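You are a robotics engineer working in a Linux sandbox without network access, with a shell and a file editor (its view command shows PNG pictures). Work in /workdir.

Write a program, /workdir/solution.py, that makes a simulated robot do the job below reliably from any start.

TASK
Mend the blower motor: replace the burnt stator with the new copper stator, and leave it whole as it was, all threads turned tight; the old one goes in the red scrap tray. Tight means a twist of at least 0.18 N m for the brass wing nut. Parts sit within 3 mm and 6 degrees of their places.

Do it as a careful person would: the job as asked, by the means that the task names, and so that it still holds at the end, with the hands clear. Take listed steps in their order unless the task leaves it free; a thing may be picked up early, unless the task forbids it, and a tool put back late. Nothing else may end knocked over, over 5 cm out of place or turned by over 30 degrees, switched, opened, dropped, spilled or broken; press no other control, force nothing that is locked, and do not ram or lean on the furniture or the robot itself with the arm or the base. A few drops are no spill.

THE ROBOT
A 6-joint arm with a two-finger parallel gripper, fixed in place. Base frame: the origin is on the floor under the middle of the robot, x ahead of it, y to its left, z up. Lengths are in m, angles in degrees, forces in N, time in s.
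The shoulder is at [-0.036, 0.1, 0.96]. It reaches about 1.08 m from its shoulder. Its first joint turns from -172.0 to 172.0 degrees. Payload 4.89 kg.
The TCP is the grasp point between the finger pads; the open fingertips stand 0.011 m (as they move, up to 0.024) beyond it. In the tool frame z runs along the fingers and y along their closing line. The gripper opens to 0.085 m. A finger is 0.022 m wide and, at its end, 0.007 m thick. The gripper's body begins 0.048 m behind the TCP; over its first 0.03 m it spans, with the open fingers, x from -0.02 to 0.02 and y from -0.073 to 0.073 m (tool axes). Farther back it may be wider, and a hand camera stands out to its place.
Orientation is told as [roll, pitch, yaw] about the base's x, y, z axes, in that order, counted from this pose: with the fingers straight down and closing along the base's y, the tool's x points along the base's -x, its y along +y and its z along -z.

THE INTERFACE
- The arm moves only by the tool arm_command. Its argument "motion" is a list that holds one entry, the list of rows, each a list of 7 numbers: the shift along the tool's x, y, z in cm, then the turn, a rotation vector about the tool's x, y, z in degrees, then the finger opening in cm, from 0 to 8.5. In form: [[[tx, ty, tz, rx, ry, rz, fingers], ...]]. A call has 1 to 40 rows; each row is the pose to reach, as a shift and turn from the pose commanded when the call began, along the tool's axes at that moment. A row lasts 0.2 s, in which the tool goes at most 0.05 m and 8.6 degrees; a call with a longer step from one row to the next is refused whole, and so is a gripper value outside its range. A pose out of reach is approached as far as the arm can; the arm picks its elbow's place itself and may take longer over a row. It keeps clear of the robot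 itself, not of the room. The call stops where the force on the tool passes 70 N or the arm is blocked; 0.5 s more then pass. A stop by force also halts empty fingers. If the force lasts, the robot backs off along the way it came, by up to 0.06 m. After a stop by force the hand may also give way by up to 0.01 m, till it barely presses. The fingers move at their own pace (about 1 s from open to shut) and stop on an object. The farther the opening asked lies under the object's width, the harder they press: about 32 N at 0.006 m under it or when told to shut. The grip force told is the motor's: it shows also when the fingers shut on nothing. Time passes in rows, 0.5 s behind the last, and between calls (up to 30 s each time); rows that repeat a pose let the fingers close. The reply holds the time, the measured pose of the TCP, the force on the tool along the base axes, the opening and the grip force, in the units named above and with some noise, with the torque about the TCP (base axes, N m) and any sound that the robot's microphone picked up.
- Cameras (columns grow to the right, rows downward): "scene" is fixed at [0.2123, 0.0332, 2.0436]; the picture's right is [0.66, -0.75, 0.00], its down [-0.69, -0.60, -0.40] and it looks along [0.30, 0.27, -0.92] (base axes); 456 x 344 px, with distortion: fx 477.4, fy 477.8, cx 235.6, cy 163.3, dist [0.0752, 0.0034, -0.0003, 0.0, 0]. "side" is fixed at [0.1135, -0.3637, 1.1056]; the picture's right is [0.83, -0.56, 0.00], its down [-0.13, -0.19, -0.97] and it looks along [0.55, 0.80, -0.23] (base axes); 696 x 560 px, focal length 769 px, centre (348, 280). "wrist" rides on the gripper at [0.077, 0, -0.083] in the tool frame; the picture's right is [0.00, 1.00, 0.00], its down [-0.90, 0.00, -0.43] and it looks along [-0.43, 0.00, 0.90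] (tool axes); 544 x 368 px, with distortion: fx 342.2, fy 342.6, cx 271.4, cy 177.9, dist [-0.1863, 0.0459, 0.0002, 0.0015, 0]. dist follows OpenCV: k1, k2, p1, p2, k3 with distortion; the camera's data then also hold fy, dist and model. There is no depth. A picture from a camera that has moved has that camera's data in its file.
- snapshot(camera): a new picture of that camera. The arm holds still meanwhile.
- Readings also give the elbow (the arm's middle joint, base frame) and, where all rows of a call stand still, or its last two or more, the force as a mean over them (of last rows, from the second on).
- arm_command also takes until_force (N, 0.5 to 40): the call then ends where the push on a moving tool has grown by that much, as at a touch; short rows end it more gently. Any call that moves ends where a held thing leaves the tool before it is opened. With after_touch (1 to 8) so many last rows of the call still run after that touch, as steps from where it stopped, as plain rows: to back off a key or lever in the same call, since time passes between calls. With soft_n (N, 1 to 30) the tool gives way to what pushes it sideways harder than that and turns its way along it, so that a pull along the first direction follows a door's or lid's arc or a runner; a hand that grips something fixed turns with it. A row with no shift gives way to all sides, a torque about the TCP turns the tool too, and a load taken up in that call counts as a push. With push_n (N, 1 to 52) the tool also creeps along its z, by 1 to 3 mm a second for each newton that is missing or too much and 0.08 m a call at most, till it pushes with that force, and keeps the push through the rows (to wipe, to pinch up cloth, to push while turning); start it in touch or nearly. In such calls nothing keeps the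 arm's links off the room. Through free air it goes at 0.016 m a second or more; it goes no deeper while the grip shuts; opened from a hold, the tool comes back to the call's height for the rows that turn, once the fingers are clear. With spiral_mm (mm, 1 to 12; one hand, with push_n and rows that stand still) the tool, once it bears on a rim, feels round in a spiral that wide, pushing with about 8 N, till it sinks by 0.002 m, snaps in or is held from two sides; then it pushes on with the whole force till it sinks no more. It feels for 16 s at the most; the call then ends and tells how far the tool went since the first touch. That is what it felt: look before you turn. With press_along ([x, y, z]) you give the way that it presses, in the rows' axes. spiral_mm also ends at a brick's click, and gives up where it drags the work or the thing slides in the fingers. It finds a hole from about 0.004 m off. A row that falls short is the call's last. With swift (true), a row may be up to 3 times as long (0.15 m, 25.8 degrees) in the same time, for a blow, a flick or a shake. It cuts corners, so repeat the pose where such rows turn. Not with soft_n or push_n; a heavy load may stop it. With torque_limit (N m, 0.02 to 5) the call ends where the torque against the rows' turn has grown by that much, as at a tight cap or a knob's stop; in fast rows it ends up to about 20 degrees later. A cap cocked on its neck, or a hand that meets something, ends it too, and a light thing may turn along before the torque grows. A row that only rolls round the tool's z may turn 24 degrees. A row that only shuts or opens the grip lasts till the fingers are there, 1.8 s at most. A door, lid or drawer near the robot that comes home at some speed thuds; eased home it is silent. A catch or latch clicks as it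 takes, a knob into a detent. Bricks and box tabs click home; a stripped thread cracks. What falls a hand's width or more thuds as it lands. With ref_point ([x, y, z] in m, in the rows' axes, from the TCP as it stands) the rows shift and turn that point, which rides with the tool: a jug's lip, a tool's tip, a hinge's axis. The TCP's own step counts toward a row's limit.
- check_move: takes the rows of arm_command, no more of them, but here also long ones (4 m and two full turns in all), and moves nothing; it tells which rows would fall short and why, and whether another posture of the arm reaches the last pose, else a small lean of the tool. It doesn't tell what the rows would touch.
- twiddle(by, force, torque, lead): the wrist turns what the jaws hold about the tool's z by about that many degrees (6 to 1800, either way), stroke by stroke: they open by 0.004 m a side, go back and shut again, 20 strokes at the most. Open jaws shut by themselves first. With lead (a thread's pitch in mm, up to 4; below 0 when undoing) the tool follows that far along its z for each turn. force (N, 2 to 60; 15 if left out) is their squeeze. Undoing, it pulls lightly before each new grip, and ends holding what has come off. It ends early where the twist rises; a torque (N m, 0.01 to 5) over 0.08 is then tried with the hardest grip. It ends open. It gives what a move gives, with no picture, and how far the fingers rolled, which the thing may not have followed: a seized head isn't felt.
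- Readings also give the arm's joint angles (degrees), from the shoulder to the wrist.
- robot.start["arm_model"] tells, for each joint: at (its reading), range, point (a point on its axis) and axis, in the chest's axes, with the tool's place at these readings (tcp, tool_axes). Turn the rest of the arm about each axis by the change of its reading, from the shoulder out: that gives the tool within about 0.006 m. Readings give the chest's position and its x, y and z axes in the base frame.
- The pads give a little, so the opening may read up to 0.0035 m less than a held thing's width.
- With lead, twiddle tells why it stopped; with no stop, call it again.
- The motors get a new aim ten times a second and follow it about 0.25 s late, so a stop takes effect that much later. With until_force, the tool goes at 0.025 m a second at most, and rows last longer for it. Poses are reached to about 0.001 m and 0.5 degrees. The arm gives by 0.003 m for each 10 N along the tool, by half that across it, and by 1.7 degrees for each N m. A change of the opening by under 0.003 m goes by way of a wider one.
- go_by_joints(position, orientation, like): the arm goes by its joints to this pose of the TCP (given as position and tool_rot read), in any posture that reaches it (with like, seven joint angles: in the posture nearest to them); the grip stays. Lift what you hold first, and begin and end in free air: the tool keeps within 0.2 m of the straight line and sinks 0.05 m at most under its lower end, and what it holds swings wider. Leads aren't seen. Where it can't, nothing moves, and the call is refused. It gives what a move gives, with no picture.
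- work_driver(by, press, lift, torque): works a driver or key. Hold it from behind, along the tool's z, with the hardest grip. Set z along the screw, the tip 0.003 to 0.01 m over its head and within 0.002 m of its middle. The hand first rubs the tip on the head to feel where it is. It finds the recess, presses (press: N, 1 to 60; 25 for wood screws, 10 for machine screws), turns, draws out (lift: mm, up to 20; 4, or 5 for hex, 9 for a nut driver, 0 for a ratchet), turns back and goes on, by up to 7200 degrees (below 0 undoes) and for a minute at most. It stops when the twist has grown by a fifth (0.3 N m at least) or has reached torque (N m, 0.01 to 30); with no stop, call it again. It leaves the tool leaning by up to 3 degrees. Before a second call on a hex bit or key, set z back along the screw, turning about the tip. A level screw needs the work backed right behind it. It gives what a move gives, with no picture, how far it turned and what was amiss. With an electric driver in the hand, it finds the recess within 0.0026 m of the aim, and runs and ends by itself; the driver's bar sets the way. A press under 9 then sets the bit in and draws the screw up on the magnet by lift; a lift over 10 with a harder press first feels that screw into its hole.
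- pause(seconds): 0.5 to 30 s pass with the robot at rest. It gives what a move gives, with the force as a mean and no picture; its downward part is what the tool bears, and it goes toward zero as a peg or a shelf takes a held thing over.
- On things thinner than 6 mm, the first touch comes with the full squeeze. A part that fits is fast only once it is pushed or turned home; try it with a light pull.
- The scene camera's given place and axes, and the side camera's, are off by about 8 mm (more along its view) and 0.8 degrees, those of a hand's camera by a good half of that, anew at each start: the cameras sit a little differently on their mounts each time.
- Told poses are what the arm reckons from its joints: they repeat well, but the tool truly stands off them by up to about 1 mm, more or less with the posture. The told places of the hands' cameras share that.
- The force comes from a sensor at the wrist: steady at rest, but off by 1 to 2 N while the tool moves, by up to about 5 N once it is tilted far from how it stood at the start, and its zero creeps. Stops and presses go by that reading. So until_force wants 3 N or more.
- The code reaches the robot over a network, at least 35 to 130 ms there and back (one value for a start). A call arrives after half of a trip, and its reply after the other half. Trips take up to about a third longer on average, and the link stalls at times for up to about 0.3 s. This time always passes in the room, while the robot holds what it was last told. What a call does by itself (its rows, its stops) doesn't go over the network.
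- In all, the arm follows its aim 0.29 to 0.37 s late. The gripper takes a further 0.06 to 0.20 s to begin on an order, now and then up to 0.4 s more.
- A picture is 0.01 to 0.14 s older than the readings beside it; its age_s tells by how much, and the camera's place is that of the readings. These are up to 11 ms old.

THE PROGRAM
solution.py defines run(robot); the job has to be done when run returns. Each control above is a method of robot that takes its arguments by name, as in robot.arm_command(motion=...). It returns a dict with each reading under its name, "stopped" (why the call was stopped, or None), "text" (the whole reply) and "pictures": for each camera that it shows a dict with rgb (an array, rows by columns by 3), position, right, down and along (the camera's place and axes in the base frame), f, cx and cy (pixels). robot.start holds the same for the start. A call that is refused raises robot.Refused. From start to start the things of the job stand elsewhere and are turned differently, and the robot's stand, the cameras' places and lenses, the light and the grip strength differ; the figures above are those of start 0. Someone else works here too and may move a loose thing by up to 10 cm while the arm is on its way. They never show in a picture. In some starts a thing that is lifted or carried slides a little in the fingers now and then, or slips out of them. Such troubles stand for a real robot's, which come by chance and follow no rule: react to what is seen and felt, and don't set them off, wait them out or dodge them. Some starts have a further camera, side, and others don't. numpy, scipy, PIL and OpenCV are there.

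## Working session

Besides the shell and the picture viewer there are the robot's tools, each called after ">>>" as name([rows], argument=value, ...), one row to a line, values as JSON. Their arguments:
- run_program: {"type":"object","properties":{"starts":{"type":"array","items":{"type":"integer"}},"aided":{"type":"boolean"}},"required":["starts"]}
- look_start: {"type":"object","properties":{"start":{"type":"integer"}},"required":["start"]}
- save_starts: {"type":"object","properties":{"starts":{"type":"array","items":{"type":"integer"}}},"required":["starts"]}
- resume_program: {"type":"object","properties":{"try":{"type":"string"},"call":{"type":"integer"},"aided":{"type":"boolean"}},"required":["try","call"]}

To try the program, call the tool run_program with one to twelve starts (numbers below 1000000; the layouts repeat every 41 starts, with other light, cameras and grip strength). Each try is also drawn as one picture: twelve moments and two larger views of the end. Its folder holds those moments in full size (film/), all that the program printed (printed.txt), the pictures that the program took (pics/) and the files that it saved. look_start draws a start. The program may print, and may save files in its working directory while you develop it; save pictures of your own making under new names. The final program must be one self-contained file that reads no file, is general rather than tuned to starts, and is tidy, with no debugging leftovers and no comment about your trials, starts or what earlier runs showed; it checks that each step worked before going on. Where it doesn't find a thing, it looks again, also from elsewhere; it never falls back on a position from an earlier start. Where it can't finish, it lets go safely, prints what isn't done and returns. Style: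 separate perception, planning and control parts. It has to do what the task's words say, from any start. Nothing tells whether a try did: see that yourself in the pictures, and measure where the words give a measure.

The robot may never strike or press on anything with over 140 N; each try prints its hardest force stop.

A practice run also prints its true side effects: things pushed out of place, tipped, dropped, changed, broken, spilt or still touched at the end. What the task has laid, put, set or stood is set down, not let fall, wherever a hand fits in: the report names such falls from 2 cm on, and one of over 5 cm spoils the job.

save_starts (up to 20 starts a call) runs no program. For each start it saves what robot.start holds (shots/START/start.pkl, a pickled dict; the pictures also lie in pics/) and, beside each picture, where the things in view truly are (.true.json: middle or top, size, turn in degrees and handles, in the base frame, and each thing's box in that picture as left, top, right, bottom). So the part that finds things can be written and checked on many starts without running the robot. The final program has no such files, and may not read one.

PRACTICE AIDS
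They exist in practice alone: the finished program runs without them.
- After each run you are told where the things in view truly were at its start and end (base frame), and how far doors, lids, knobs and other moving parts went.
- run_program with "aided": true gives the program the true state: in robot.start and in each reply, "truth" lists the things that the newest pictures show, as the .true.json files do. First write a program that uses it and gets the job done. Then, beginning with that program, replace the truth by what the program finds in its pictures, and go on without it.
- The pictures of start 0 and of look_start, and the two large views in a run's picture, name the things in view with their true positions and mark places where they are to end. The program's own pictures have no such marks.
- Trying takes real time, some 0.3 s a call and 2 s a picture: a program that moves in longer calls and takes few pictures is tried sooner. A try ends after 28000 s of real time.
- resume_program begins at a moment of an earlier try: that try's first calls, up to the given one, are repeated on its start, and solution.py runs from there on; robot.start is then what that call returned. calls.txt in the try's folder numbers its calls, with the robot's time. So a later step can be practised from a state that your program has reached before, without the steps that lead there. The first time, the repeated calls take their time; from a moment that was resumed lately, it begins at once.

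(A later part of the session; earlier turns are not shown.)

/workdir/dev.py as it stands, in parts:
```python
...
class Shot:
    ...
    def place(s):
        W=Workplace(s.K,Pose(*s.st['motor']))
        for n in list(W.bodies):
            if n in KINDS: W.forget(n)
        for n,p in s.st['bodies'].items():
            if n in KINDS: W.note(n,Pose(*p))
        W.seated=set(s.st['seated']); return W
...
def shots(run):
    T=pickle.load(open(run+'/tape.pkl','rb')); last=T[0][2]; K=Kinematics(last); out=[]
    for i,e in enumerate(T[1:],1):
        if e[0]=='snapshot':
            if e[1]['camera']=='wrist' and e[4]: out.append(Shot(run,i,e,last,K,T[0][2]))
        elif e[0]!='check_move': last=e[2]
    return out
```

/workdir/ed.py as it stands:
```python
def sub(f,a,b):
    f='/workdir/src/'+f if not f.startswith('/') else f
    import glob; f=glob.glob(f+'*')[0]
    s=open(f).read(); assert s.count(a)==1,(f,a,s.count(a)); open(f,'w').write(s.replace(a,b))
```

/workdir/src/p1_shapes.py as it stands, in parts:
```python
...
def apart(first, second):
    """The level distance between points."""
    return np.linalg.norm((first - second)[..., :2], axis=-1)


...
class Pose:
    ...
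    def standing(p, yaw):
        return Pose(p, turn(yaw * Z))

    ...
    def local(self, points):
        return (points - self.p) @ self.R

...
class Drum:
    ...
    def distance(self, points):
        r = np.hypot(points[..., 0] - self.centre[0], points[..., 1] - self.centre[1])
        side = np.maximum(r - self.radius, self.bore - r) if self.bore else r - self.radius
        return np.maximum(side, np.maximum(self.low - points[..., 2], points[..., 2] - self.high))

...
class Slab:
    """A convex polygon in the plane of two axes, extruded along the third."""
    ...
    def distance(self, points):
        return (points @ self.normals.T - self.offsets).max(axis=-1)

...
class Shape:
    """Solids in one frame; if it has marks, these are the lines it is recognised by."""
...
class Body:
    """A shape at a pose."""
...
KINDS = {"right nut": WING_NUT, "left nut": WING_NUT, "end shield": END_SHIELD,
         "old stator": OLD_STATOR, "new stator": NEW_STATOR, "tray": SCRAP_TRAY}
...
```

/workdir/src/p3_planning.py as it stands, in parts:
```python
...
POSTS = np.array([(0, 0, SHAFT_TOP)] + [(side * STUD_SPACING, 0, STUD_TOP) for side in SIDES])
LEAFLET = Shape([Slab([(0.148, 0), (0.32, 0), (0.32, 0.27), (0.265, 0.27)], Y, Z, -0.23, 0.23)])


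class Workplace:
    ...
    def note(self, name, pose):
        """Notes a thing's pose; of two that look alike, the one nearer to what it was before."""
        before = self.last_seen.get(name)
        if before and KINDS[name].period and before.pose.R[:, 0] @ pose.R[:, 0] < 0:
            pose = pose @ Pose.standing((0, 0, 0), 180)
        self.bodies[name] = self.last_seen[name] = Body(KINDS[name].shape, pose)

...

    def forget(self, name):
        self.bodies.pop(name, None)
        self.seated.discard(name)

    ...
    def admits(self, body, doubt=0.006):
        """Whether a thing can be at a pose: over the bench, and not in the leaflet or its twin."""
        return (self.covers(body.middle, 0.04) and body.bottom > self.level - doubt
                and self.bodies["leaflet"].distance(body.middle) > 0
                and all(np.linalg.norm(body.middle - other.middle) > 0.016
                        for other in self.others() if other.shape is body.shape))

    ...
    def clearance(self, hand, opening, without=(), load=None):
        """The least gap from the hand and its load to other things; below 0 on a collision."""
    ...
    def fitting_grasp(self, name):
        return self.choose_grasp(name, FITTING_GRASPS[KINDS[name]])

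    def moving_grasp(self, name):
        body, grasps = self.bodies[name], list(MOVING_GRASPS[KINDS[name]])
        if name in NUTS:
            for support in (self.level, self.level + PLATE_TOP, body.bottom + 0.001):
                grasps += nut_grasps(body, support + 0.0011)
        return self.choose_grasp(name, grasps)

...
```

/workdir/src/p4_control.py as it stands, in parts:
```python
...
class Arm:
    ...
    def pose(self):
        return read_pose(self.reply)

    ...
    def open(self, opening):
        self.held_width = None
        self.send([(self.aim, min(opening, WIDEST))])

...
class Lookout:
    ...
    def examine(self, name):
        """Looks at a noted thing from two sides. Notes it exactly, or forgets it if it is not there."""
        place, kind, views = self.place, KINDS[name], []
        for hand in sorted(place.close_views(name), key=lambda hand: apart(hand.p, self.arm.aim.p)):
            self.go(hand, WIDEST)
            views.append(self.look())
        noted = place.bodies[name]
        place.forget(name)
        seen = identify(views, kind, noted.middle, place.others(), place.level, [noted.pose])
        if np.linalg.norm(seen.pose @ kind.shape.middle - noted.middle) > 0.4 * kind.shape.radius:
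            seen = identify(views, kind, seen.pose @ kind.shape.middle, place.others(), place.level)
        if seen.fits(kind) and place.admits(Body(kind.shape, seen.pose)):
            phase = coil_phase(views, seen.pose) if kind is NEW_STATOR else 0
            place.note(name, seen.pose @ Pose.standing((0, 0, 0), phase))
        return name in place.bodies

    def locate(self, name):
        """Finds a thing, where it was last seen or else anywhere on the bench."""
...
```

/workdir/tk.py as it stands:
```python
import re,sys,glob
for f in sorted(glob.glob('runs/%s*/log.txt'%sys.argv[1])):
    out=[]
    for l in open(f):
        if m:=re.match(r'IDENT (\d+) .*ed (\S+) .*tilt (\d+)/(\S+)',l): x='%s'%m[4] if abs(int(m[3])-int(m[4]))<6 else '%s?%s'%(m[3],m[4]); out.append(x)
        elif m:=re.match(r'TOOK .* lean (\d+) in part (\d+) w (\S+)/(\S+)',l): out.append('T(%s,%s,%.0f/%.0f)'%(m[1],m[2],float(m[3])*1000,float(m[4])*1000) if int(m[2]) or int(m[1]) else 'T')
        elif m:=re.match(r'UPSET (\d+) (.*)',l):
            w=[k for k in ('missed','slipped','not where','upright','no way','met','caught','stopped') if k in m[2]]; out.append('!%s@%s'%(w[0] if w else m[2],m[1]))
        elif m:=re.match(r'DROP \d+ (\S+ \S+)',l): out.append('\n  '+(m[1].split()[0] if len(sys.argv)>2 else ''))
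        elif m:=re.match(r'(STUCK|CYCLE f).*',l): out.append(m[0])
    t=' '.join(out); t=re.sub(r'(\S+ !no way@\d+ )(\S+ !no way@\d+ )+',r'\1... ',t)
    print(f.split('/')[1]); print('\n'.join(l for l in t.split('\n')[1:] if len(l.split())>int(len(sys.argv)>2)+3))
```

View /workdir/v/a.png

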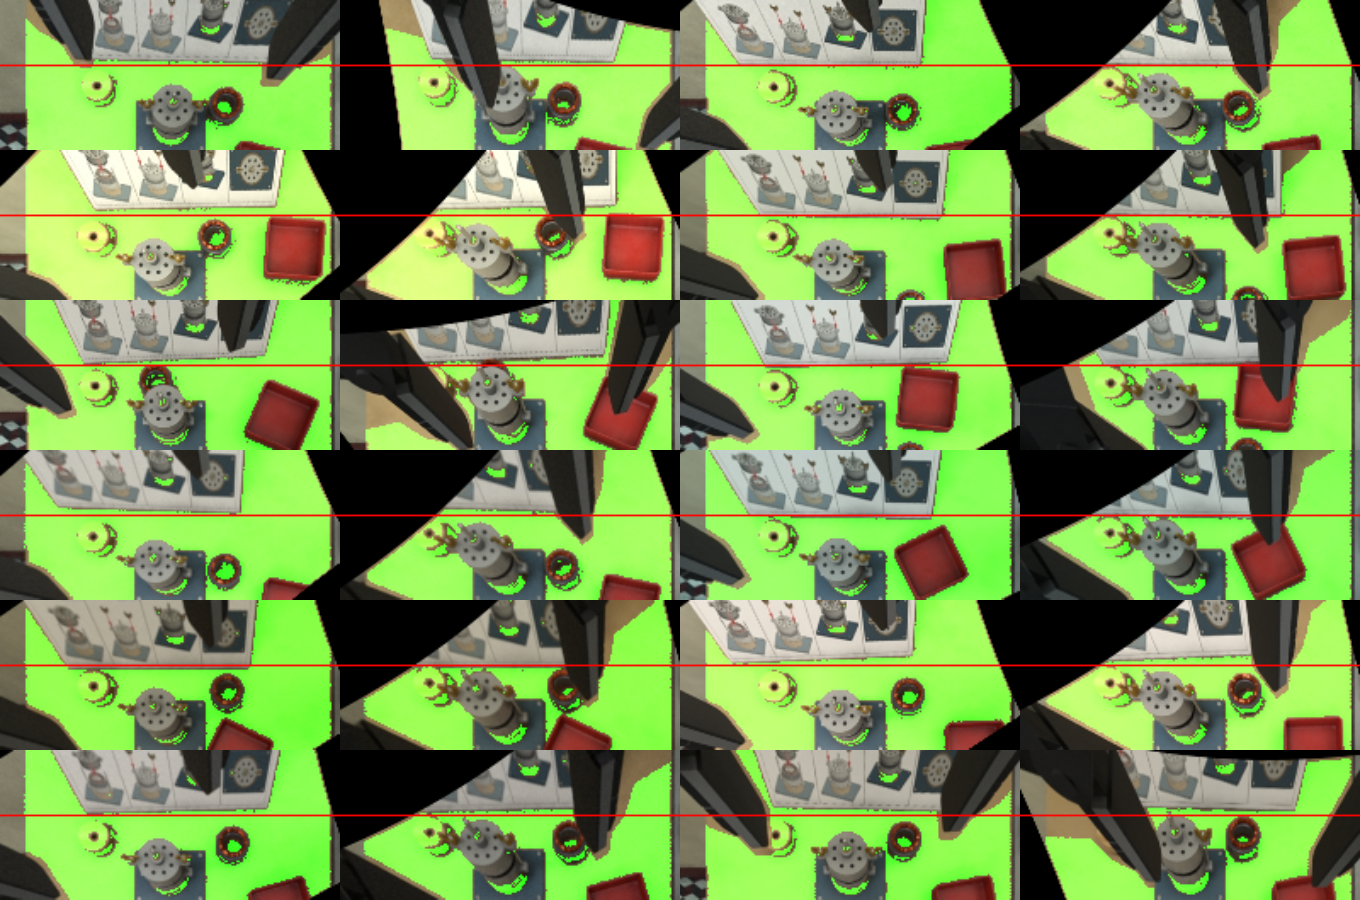

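```bash
cd /workdir; cat > t49.py <<'E'
exec(open('dev.py').read())
S={s.i:s for s in shots('runs/032_start10')}
s=S[208]; W=s.place(); name='new stator'
print(W.motor.local(W.bodies[name].middle), apart(W.bodies[name].middle,W.kinematics.base))
for shift in (0,0.015,0.027,0.04):
    W.bodies['leaflet']=Body(LEAFLET,W.motor@Pose(shift*Y))
    g=W.fitting_grasp(name) or W.moving_grasp(name)
    if g:
        h=W.bodies[name].pose@g.hand; print(shift,'lean %.0f'%(180-h.tilt),g.width,W.clearance(h,g.opening,[name]),W.motor.local(h.p).round(3))
    else: print(shift,None)
# map: where can an upright stator / shield / nut be grasped, per layout
for run in ('032_start10','032_start11','032_start14','032_start7','032_start20'):
    s=shots('runs/'+run)[3]; W=s.place()
    for n in KINDS: W.forget(n)
    print(run,W.motor.p.round(2))
    for y in (0.14,0.12,0.10,0.06,0.0):
        row=''
        for name in ('new stator','end shield','left nut'):
            for x in np.arange(-0.24,0.25,0.04):
                if abs(x)<0.115 and y<0.095: row+=' '; continue
                W.note(name,W.motor@Pose((x,y,0))); over=max(0,(W.motor.local(W.bodies[name].pose@W.bodies[name].shape.corners))[:,1].max()-0.148)
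                W.bodies['leaflet']=Body(LEAFLET,W.motor@Pose(over*Y))
                row+='F' if W.fitting_grasp(name) else 'm' if W.moving_grasp(name) else '.'
                W.forget(name)
            row+=' | '
        print('%.2f'%y,row)
E
time python3 t49.py
```

```text
[-0.027   0.1376  0.019 ] 0.9706220745615984
0 None
0.015 lean 15 0.073 0.0015689208195441007 [-0.027  0.136  0.026]
0.027 lean 15 0.073 0.007070789195522426 [-0.026  0.136  0.026]
0.04 lean 15 0.073 0.010575867967680425 [-0.026  0.136  0.026]
032_start10 [0.68 0.58 0.73]
0.14 .....mmmFFFFF | ...mmmmmFFFFF | ........mmmmm | 
0.12 ....mmmFFFFFF | ..mmmmmFFFFFF | ...mmmmFFFFFF | 
0.10 ....mmmFFFFFF | ..mmmmmFFFFFF | ...mmmmFFFFFF | 
0.06 ..mm     FFFF | .mmm     FFFF | ..mm     FFFF | 
0.00 mmmm     FFFF | mmmm     FFFF | .mmm     FFFF | 
032_start11 [0.68 0.63 0.73]
0.14 .....mmmmFFFF | ....mmmmmFFFF | ........mmmmm | 
0.12 ....m.mmFFFFF | ...mmmmmFFFFF | ....mmmmFFFFF | 
0.10 ....mmmmFFFFF | ...mmmmmFFFFF | ....mmmmFFFFF | 
0.06 ..mm     FFFF | ..mm     FFFF | ...m     FFFF | 
0.00 .mmm     FFFF | mmmm     FFFF | .mmm     FFFF | 
032_start14 [0.73 0.59 0.73]
0.14 .....mmmmmFFF | ....mmmmmmFFF | ........mmmmm | 
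0.12 ....m.mmmFFFF | ....mmmmmFFFF | ....mmmmmFFFF | 
0.10 ....m.mmFFFFF | ...mmmmmFFFFF | ....mmmmFFFFF | 
0.06 ..mm     FFFF | .mmm     FFFF | ..mm     FFFF | 
0.00 .mmm     FFFF | mmmm     FFFF | .mmm     FFFF | 
032_start7 [0.83 0.08 0.74]
0.14 mmmmFFFFFFFFF | mmmmFFFFFFFFF | mmmmm...mmmmm | 
0.12 mmFFFFFFFFFFF | mmFFFFFFFFFFF | mmFFFFFFFFFFF | 
0.10 FFFFFFFFFFFFF | FFFFFFFFFFFFF | FFFFFFFFFFFFF | 
0.06 FFFF     FFFF | FFFF     FFFF | FFFF     FFFF | 
0.00 FFFF     FFFF | FFFF     FFFF | FFFF     FFFF | 
032_start20 [0.78 0.49 0.73]
0.14 .....mmmmmFFF | ...mmmmmmmFFF | ........mmmmm | 
0.12 ....mmmmmFFFF | ..mmmmmmmFFFF | ....mmmmmFFFF | 
0.10 ...mmmmmFFFFF | ..mmmmmmFFFFF | ...mmmmmFFFFF | 
0.06 ..mm     FFFF | .mmm     FFFF | ..mm     FFFF | 
0.00 mmmm     FFFF | mmmm     FFFF | mmmm     FFFF | 
real	0m52.473s
user	0m52.406s
sys	0m0.224s
```

```bash
cd /workdir; python3 - <<'E'
from ed import sub
sub('p3','''LEAFLET = Shape([Slab([(0.148, 0), (0.32, 0), (0.32, 0.27), (0.265, 0.27)], Y, Z, -0.23, 0.23)])
''','''LEAFLET_FOOT = 0.148
LEAFLET_SLOPE = 0.43
LEAFLET = Shape([Slab([(LEAFLET_FOOT, 0), (0.32, 0), (0.32, 0.27), (LEAFLET_FOOT + 0.27 * LEAFLET_SLOPE, 0.27)],
                      Y, Z, -0.23, 0.23)])
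''')
sub('p3','''    def forget(self, name):
''','''    def note_pushed_leaflet(self, name):
        """The leaflet stands loose behind the motor; a part seen in its place has pushed it back."""
        body, pose = self.bodies[name], self.bodies["leaflet"].pose
        overlap = (pose.local(body.pose @ body.shape.corners) @ (Y - LEAFLET_SLOPE * Z)).max() - LEAFLET_FOOT
        self.bodies["leaflet"] = Body(LEAFLET, pose @ Pose(max(0.0, overlap) * Y))

    def forget(self, name):
''')
sub('p3','self.bodies["leaflet"].distance(body.middle) > 0','self.bodies["leaflet"].distance(body.middle) > -0.01')
sub('p4','''            place.note(name, seen.pose @ Pose.standing((0, 0, 0), phase))
''','''            place.note(name, seen.pose @ Pose.standing((0, 0, 0), phase))
            if name != "tray":
                place.note_pushed_leaflet(name)
''')
E
python3 tk.py 032 1 | cut -c1-260 | grep -v '^  [a-z]* 0 T' | head -70
```

```text
032_start1
  right !dropped@56 90 154?90 T(0,154,13/16) 
  right !dropped@75 88 0 T T 
  end !dropped@130 82?180 96?180 82?180 0?180 112?180 108?180 125?180 98?180 58?180 119?180 67?180 0?180 59?180 67?180 71?180 180 63?180 67?180 82?180 59?180 121?180 0?180 154?180 0?180 147?180 64?180 180 126?180 0?180 STUCK 212 the end shield cannot be found
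032_start10
  left !dropped@101 0 !missed@116 0 T 
  end !dropped@131 0 0 T 
  old !dropped@150 0 0?180 T 0?180 0 T 
  new !dropped@194 0?180 !no way@202 ... STUCK 238 the same step goes wrong again and again
032_start11
  left !dropped@113 0 !stopped@123 T 
  end !dropped@133 0 0 T 0 0 !not where@169 0 T 0 T 
  end !dropped@226 0 T !slipped@242 0 T 0 T 0 T 0 0 0
032_start14
  right !dropped@60 90 0 T(1,0,3/3) 
  left !dropped@113 0 !missed@126 0 T 0 T 
  old !dropped@155 0 0 0 T 
  old !dropped@176 0 0 T 0 0 T 
  new !dropped@237 0?180 !missed@253 0?180 T 0 T 
  end !dropped@290 0 T 0?90 0?90 90 T(0,89,17/19) 90 T(15,75,30/30) 0 T 0 T 
  left !dropped@402 90 T(22,68,30/30) 0 T 0 0 0
032_start15
  right !dropped@78 0 0 T 
  left !dropped@129 0 !missed@144 0 T 
  end !dropped@178 0 0 T 
  old !dropped@195 0 0 0 T 
  old !dropped@217 0 0 T 0 0 T 0 T 
  end !dropped@302 0 T 0 T 
  right !dropped@360 90 T(22,64,30/30) 0 T 0 T 0 0 0
032_start17
  end !dropped@139 0 0 T 
  old !dropped@156 0 0 0 T(4,0,61/62) 
  old !dropped@177 0 0 0 T 0 0 T 
  new !dropped@219 0 T 0 T 0 T 
  right !dropped@283 62?90 90 !no way@291 90 T(45,64,9/25) 90 90 T(15,74,30/30) 0 T 
  right !dropped@341 0 T 60?180 !not where@385 0?180 !missed@401 !missed@417 90 90 T(0,90,17/26) 90 T(15,75,30/30) 0 T 0 0 0
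032_start18
  right !dropped@55 0 0 T 
  right !dropped@72 83?90 T(15,94,26/28) 0 T T 
  end !dropped@146 180 0 T 
  old !dropped@164 0 0 T 0 0 T 
  new !dropped@210 0 T 180 T(34,147,80/80) 
  end !dropped@267 180 T(35,147,80/80) 180 180 T(34,147,80/80) 93 93 0?93 0?93 66?93 0?93 64?93 93 93 93 T(59,35,80/80) 0 T 90 T(15,72,30/30) 0 T 
  right !dropped@430 0 T 0 T 0 0 0
032_start20
  new !dropped@167 0 T 175 T(40,147,80/80) 
  end !dropped@225 0 T 0 T 
  right !dropped@281 0 T 156?0 0 T 
  left !dropped@348 0 T !slipped@365 0 T 0 0 0
032_start24
  left !dropped@105 90 !missed@119 0 T 
  end !dropped@133 0 T 0 T 
  old !dropped@164 0 36 T(36,0,72/73) 
  old !dropped@184 0 44 44 T(45,0,62/62) 0 0 T 
  new !dropped@244 0 T 0 T 
  end !dropped@302 0 T 0 0 T 
  right !dropped@359 0 T 90 T(0,88,17/24) 
  left !dropped@408 90 90 T(0,86,17/18) 90 T(15,73,30/30) 
  left !dropped@443 90 T(0,86,17/22) 90 T(15,73,30/30) 0 T 0 0 0
032_start4
  end !dropped@119 0 0 T 
  old !dropped@137 0 0 T 0 0 T 
  new !dropped@197 0?180 T 0 T 
  end !dropped@240 180 !not where@253 180 !not where@266 180 !not where@279 180 !not where@292 180 !not where@305 180 !not where@318 180 !not where@331 STUCK 331 the same step goes wrong again and again
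032_start6
  right !dropped@56 0 0 T 
  end !dropped@133 0 0 T 0 0 T 
  new !dropped@174 STUCK 196 the new stator cannot be found
032_start7
  left !dropped@101 0 !missed@116 0 T 
```

```bash
cd /workdir; awk '/^  (99|10[0-9]|11[0-9]|12[0-9]) /||(f&&!/^  /){f=1;print} /^  130 /{exit}' runs/032_start7/log.txt | cut -c1-175; echo; awk '/^  24[4-9] |^  25[0-4] /||(f&&!/^  /){f=1;print} /^  255 /{exit}' runs/032_start14/log.txt | cut -c1-175
```

```text
  99 t281 grip.open.gsend 1  0.8303 0.127 0.874 | 0.1 -0.1 -89.7 F 0.65 -0.38 -0.28 Tz -0.01 w 0.0033 30.2  
TOOK left nut lean 0 in part 0 w 0.0033/0.0032
  100 t282 lift.feel.gsend 4 until=20 0.8303 0.1269 0.8853 | 0.0 -0.1 -89.7 F 0.7 -0.3 -0.2 Tz -0.03 w 0.0033 29.6  
DROP 100 left nut carry at [-0.104 -0.008  0.104]
  101 t284 go.move.gsend 5  0.8193 0.2 0.8507 | 0.0 -0.2 -89.8 F 0.7 -0.7 0.2 Tz 0.02 w 0.0129 0.0  
UPSET 101 dropped
  102 t285 recover.open.gsend 1  0.8192 0.2001 0.8507 | 0.0 -0.2 -89.8 F 0.41 -0.74 0.27 Tz 0.01 w 0.0207 0.0  
  103 t289 recover.feel.gsend 12 until=20 0.8193 0.2 0.9006 | 0.0 -0.2 -89.7 F 0.5 -0.3 -0.3 Tz -0.02 w 0.0207 0.0  
  104 t293 go.move.gsend 16  0.7563 0.184 0.9696 | 0.1 -0.2 14.6 F 1.2 -0.3 0.0 Tz 0.0 w 0.0851 0.0  
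  105 snap wrist take_nut_off.locate.look_at
FIND left nut ov 0.83 ed 0.72 err [ 0.5 -0.1  0.7] tilt 0/0 dyaw 0.6;
  106 t298 go.move.gsend 10  0.8228 0.179 0.8224 | -0.1 -0.1 73.1 F 0.4 -1.0 0.6 Tz 0.02 w 0.0851 0.1  
  107 snap wrist take_nut_off.locate.examine
  108 t304 go.move.gsend 25  0.8242 0.1791 0.8222 | 0.0 -0.3 -62.0 F 0.9 -0.5 0.5 Tz 0.01 w 0.0851 0.2  
  109 snap wrist take_nut_off.locate.examine
IDENT 109 left nut ov 0.85 ed 0.58 err [ 0.3 -0.2  0.7] tilt 0/0 dyaw 0.6
STEP take the end shield off call 109 t 304.4
  110 t310 go.move.gsend 13  0.8304 0.0797 0.8624 | -0.3 0.0 0.2 F 0.5 0.6 3.9 Tz 0.0 w 0.05 0.3  
  111 t312 pick.feel.gsend 3 until=4 0.8305 0.0794 0.8568 | -0.3 0.0 0.1 F -0.3 -0.1 4.2 Tz -0.01 w 0.0503 0.9  
  112 t313 pick.move.gsend 2  0.8305 0.0794 0.8567 | -0.3 0.0 0.1 F 0.02 -0.68 4.31 Tz -0.01 w 0.0503 0.9  
  113 t314 pick.move.gsend 2  0.8305 0.0794 0.8567 | -0.3 0.0 0.1 F 0.2 -0.9 4.9 Tz 0.0 w 0.0503 1.0  
  114 t315 pick.move.gsend 2  0.8297 0.0803 0.8573 | -0.3 -0.1 0.1 F 0.2 -1.5 3.5 Tz -0.01 w 0.0503 0.9  
  115 t321 grip.open.gsend 1  0.8296 0.079 0.8576 | 0.6 -0.2 0.3 F -0.9 -4.38 4.7 Tz 0.0 w 0.0407 15.1  
  116 t323 take.open.gsend 1  0.8302 0.0774 0.8591 | 0.7 -0.4 0.3 F 0.49 -2.3 3.22 Tz -0.02 w 0.05 2.0  
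UPSET 116 the fingers missed the end shield
  117 t325 recover.open.gsend 1  0.8302 0.0774 0.8589 | 0.7 -0.4 0.4 F 0.57 -0.65 0.87 Tz 0.01 w 0.0588 0.0  
  118 t328 recover.feel.gsend 12 until=20 0.8295 0.0809 0.9053 | 0.2 0.0 0.4 F 0.6 -0.2 -0.7 Tz -0.01 w 0.0588 0.0  
  119 t331 go.move.gsend 8  0.8127 0.0949 0.9456 | 0.3 -0.2 -39.0 F 0.5 -0.4 -0.9 Tz 0.01 w 0.0851 0.1  
  120 snap wrist locate_if_loose.locate.examine
  121 t335 go.move.gsend 14  0.8154 0.0639 0.9457 | -0.1 0.0 50.8 F 0.2 -1.2 -0.2 Tz -0.01 w 0.0851 0.1  
  122 snap wrist locate_if_loose.locate.examine
IDENT 122 end shield ov 0.92 ed 0.80 err [0.3 0.5 0.2] tilt 0/0 dyaw 0.1
  123 t341 go.move.gsend 11  0.83 0.0813 0.8607 | 0.0 0.1 -14.8 F 0.3 -0.8 0.6 Tz -0.02 w 0.0451 0.0  
  124 snap wrist pick_anyhow.pick.confirm
JUDGE 124 end shield ov 0.92 ed 0.66 err [0.3 0.4 0.2] tilt 0/0 dyaw 0.1
  125 t342 pick.move.gsend 1  0.83 0.0812 0.8607 | 0.0 0.1 -14.7 F 0.5 -0.5 0.4 Tz 0.0 w 0.0451 0.0  
  126 t343 pick.feel.gsend 3 until=4 0.8302 0.0813 0.8552 | 0.0 0.1 -14.7 F 0.5 -0.8 0.5 Tz 0.0 w 0.0451 0.0  
  127 snap wrist pick_anyhow.pick.confirm
JUDGE 127 end shield ov 0.90 ed 0.62 err [0.5 0.3 0.2] tilt 0/0 dyaw 0.1
  128 t345 pick.move.gsend 2  0.8301 0.0813 0.8552 | 0.0 0.1 -14.7 F 0.6 -1.2 0.0 Tz 0.01 w 0.0451 0.0  
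  129 t346 pick.move.gsend 2  0.8303 0.0802 0.8551 | 0.0 0.1 -14.7 F 1.2 -0.7 0.1 Tz 0.01 w 0.0451 0.1  

  244 t575 go.move.gsend 14  0.7054 0.373 0.8547 | 0.2 0.1 75.6 F -0.6 1.3 1.6 Tz -0.01 w 0.0836 0.1  
  245 snap wrist fit_new_stator.locate.examine
IDENT 245 new stator ov 0.72 ed 0.67 err [-0.5  0.8 -0.7] tilt 0/180 dyaw 1.7
PHASE err [-0.5  0.8 -0.7] tilt 0/180 dyaw 0.0
  246 t579 go.move.gsend 11  0.7074 0.384 0.8002 | 0.0 0.1 16.1 F 0.0 1.6 1.4 Tz 0.04 w 0.0836 0.0  
  247 snap wrist pick_anyhow.pick.confirm
JUDGE 247 new stator ov 0.71 ed 0.67 err [-0.2  0.6 -0.7] tilt 0/180 dyaw 0.0
  248 t580 pick.move.gsend 1  0.7075 0.3839 0.8003 | 0.0 0.1 16.1 F 0.2 1.4 1.0 Tz 0.03 w 0.0836 0.1  
  249 t582 pick.feel.gsend 8 until=4 0.7075 0.384 0.7739 | 0.0 0.1 16.1 F -0.4 2.0 3.5 Tz 0.02 w 0.0836 0.8  
  250 snap wrist pick_anyhow.pick.confirm
JUDGE 250 new stator ov 0.73 ed 0.53 err [-0.3  0.7 -0.7] tilt 0/180 dyaw 0.0
  251 t583 pick.move.gsend 2  0.7075 0.3841 0.7737 | -0.1 0.1 16.1 F -0.1 2.0 3.8 Tz 0.03 w 0.0836 1.3  
  252 t586 grip.open.gsend 1  0.7083 0.3852 0.78 | -0.6 -0.2 16.1 F -0.87 2.27 11.64 Tz 0.01 w 0.0673 9.1  
  253 t588 take.open.gsend 1  0.7082 0.3853 0.7801 | -0.7 -0.2 16.1 F -0.05 1.02 1.14 Tz 0.02 w 0.0847 0.1  
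UPSET 253 the fingers missed the new stator
  254 t589 recover.open.gsend 1  0.7082 0.3853 0.7801 | -0.7 -0.2 16.2 F 0.16 0.48 0.84 Tz 0.03 w 0.0847 0.1  
```

```bash
cd /workdir && ls && cat build.sh && wc -l src/*
```

```text
__pycache__
build.sh
cal0.py
cal1.py
cfg.py
dbg.py
dev.py
drops.py
e1.py
e2.py
e3.py
e4.py
e5.py
e6.py
ed.py
ex1.py
ex10.py
ex11.py
ex2.py
ex3.py
ex4.py
ex5.py
ex6.py
ex7.py
ex8.py
ex9.py
exA.py
exB.py
exC.py
exD.py
exG.py
exH.py
exS.py
geo.py
lib0.py
pics
pk.py
reach.py
runs
sheet.py
shots
solution.py
src
src_bak1
src_bak2
src_bak3
src_bak4
src_bak5
src_bak6
st0.py
start0
t1.py
t10.py
t11.py
t12.py
t13.py
t14.py
t15.py
t16.py
t17.py
t18.py
t19.py
t2.py
t20.py
t21.py
t22.py
t23.py
t24.py
t25.py
t26.py
t27.py
t28.py
t29.py
t3.py
t30.py
t31.py
t32.py
t33.py
t34.py
t35.py
t36.py
t37.py
t38.py
t39.py
t4.py
t40.py
t41.py
t42.py
t43.py
t44.py
t45.py
t46.py
t47.py
t48.py
t49.py
t5.py
t6.py
t7.py
t8.py
t9.py
tab.py
tk.py
v
#!/bin/sh
cd /workdir; cat src/p[0-9]_*.py "$@" > solution.py; python3 -m py_compile solution.py && wc -l solution.py
  375 src/p1_shapes.py
  493 src/p2_perception.py
  485 src/p3_planning.py
  510 src/p4_control.py
  231 src/p5_job.py
 2094 total
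```

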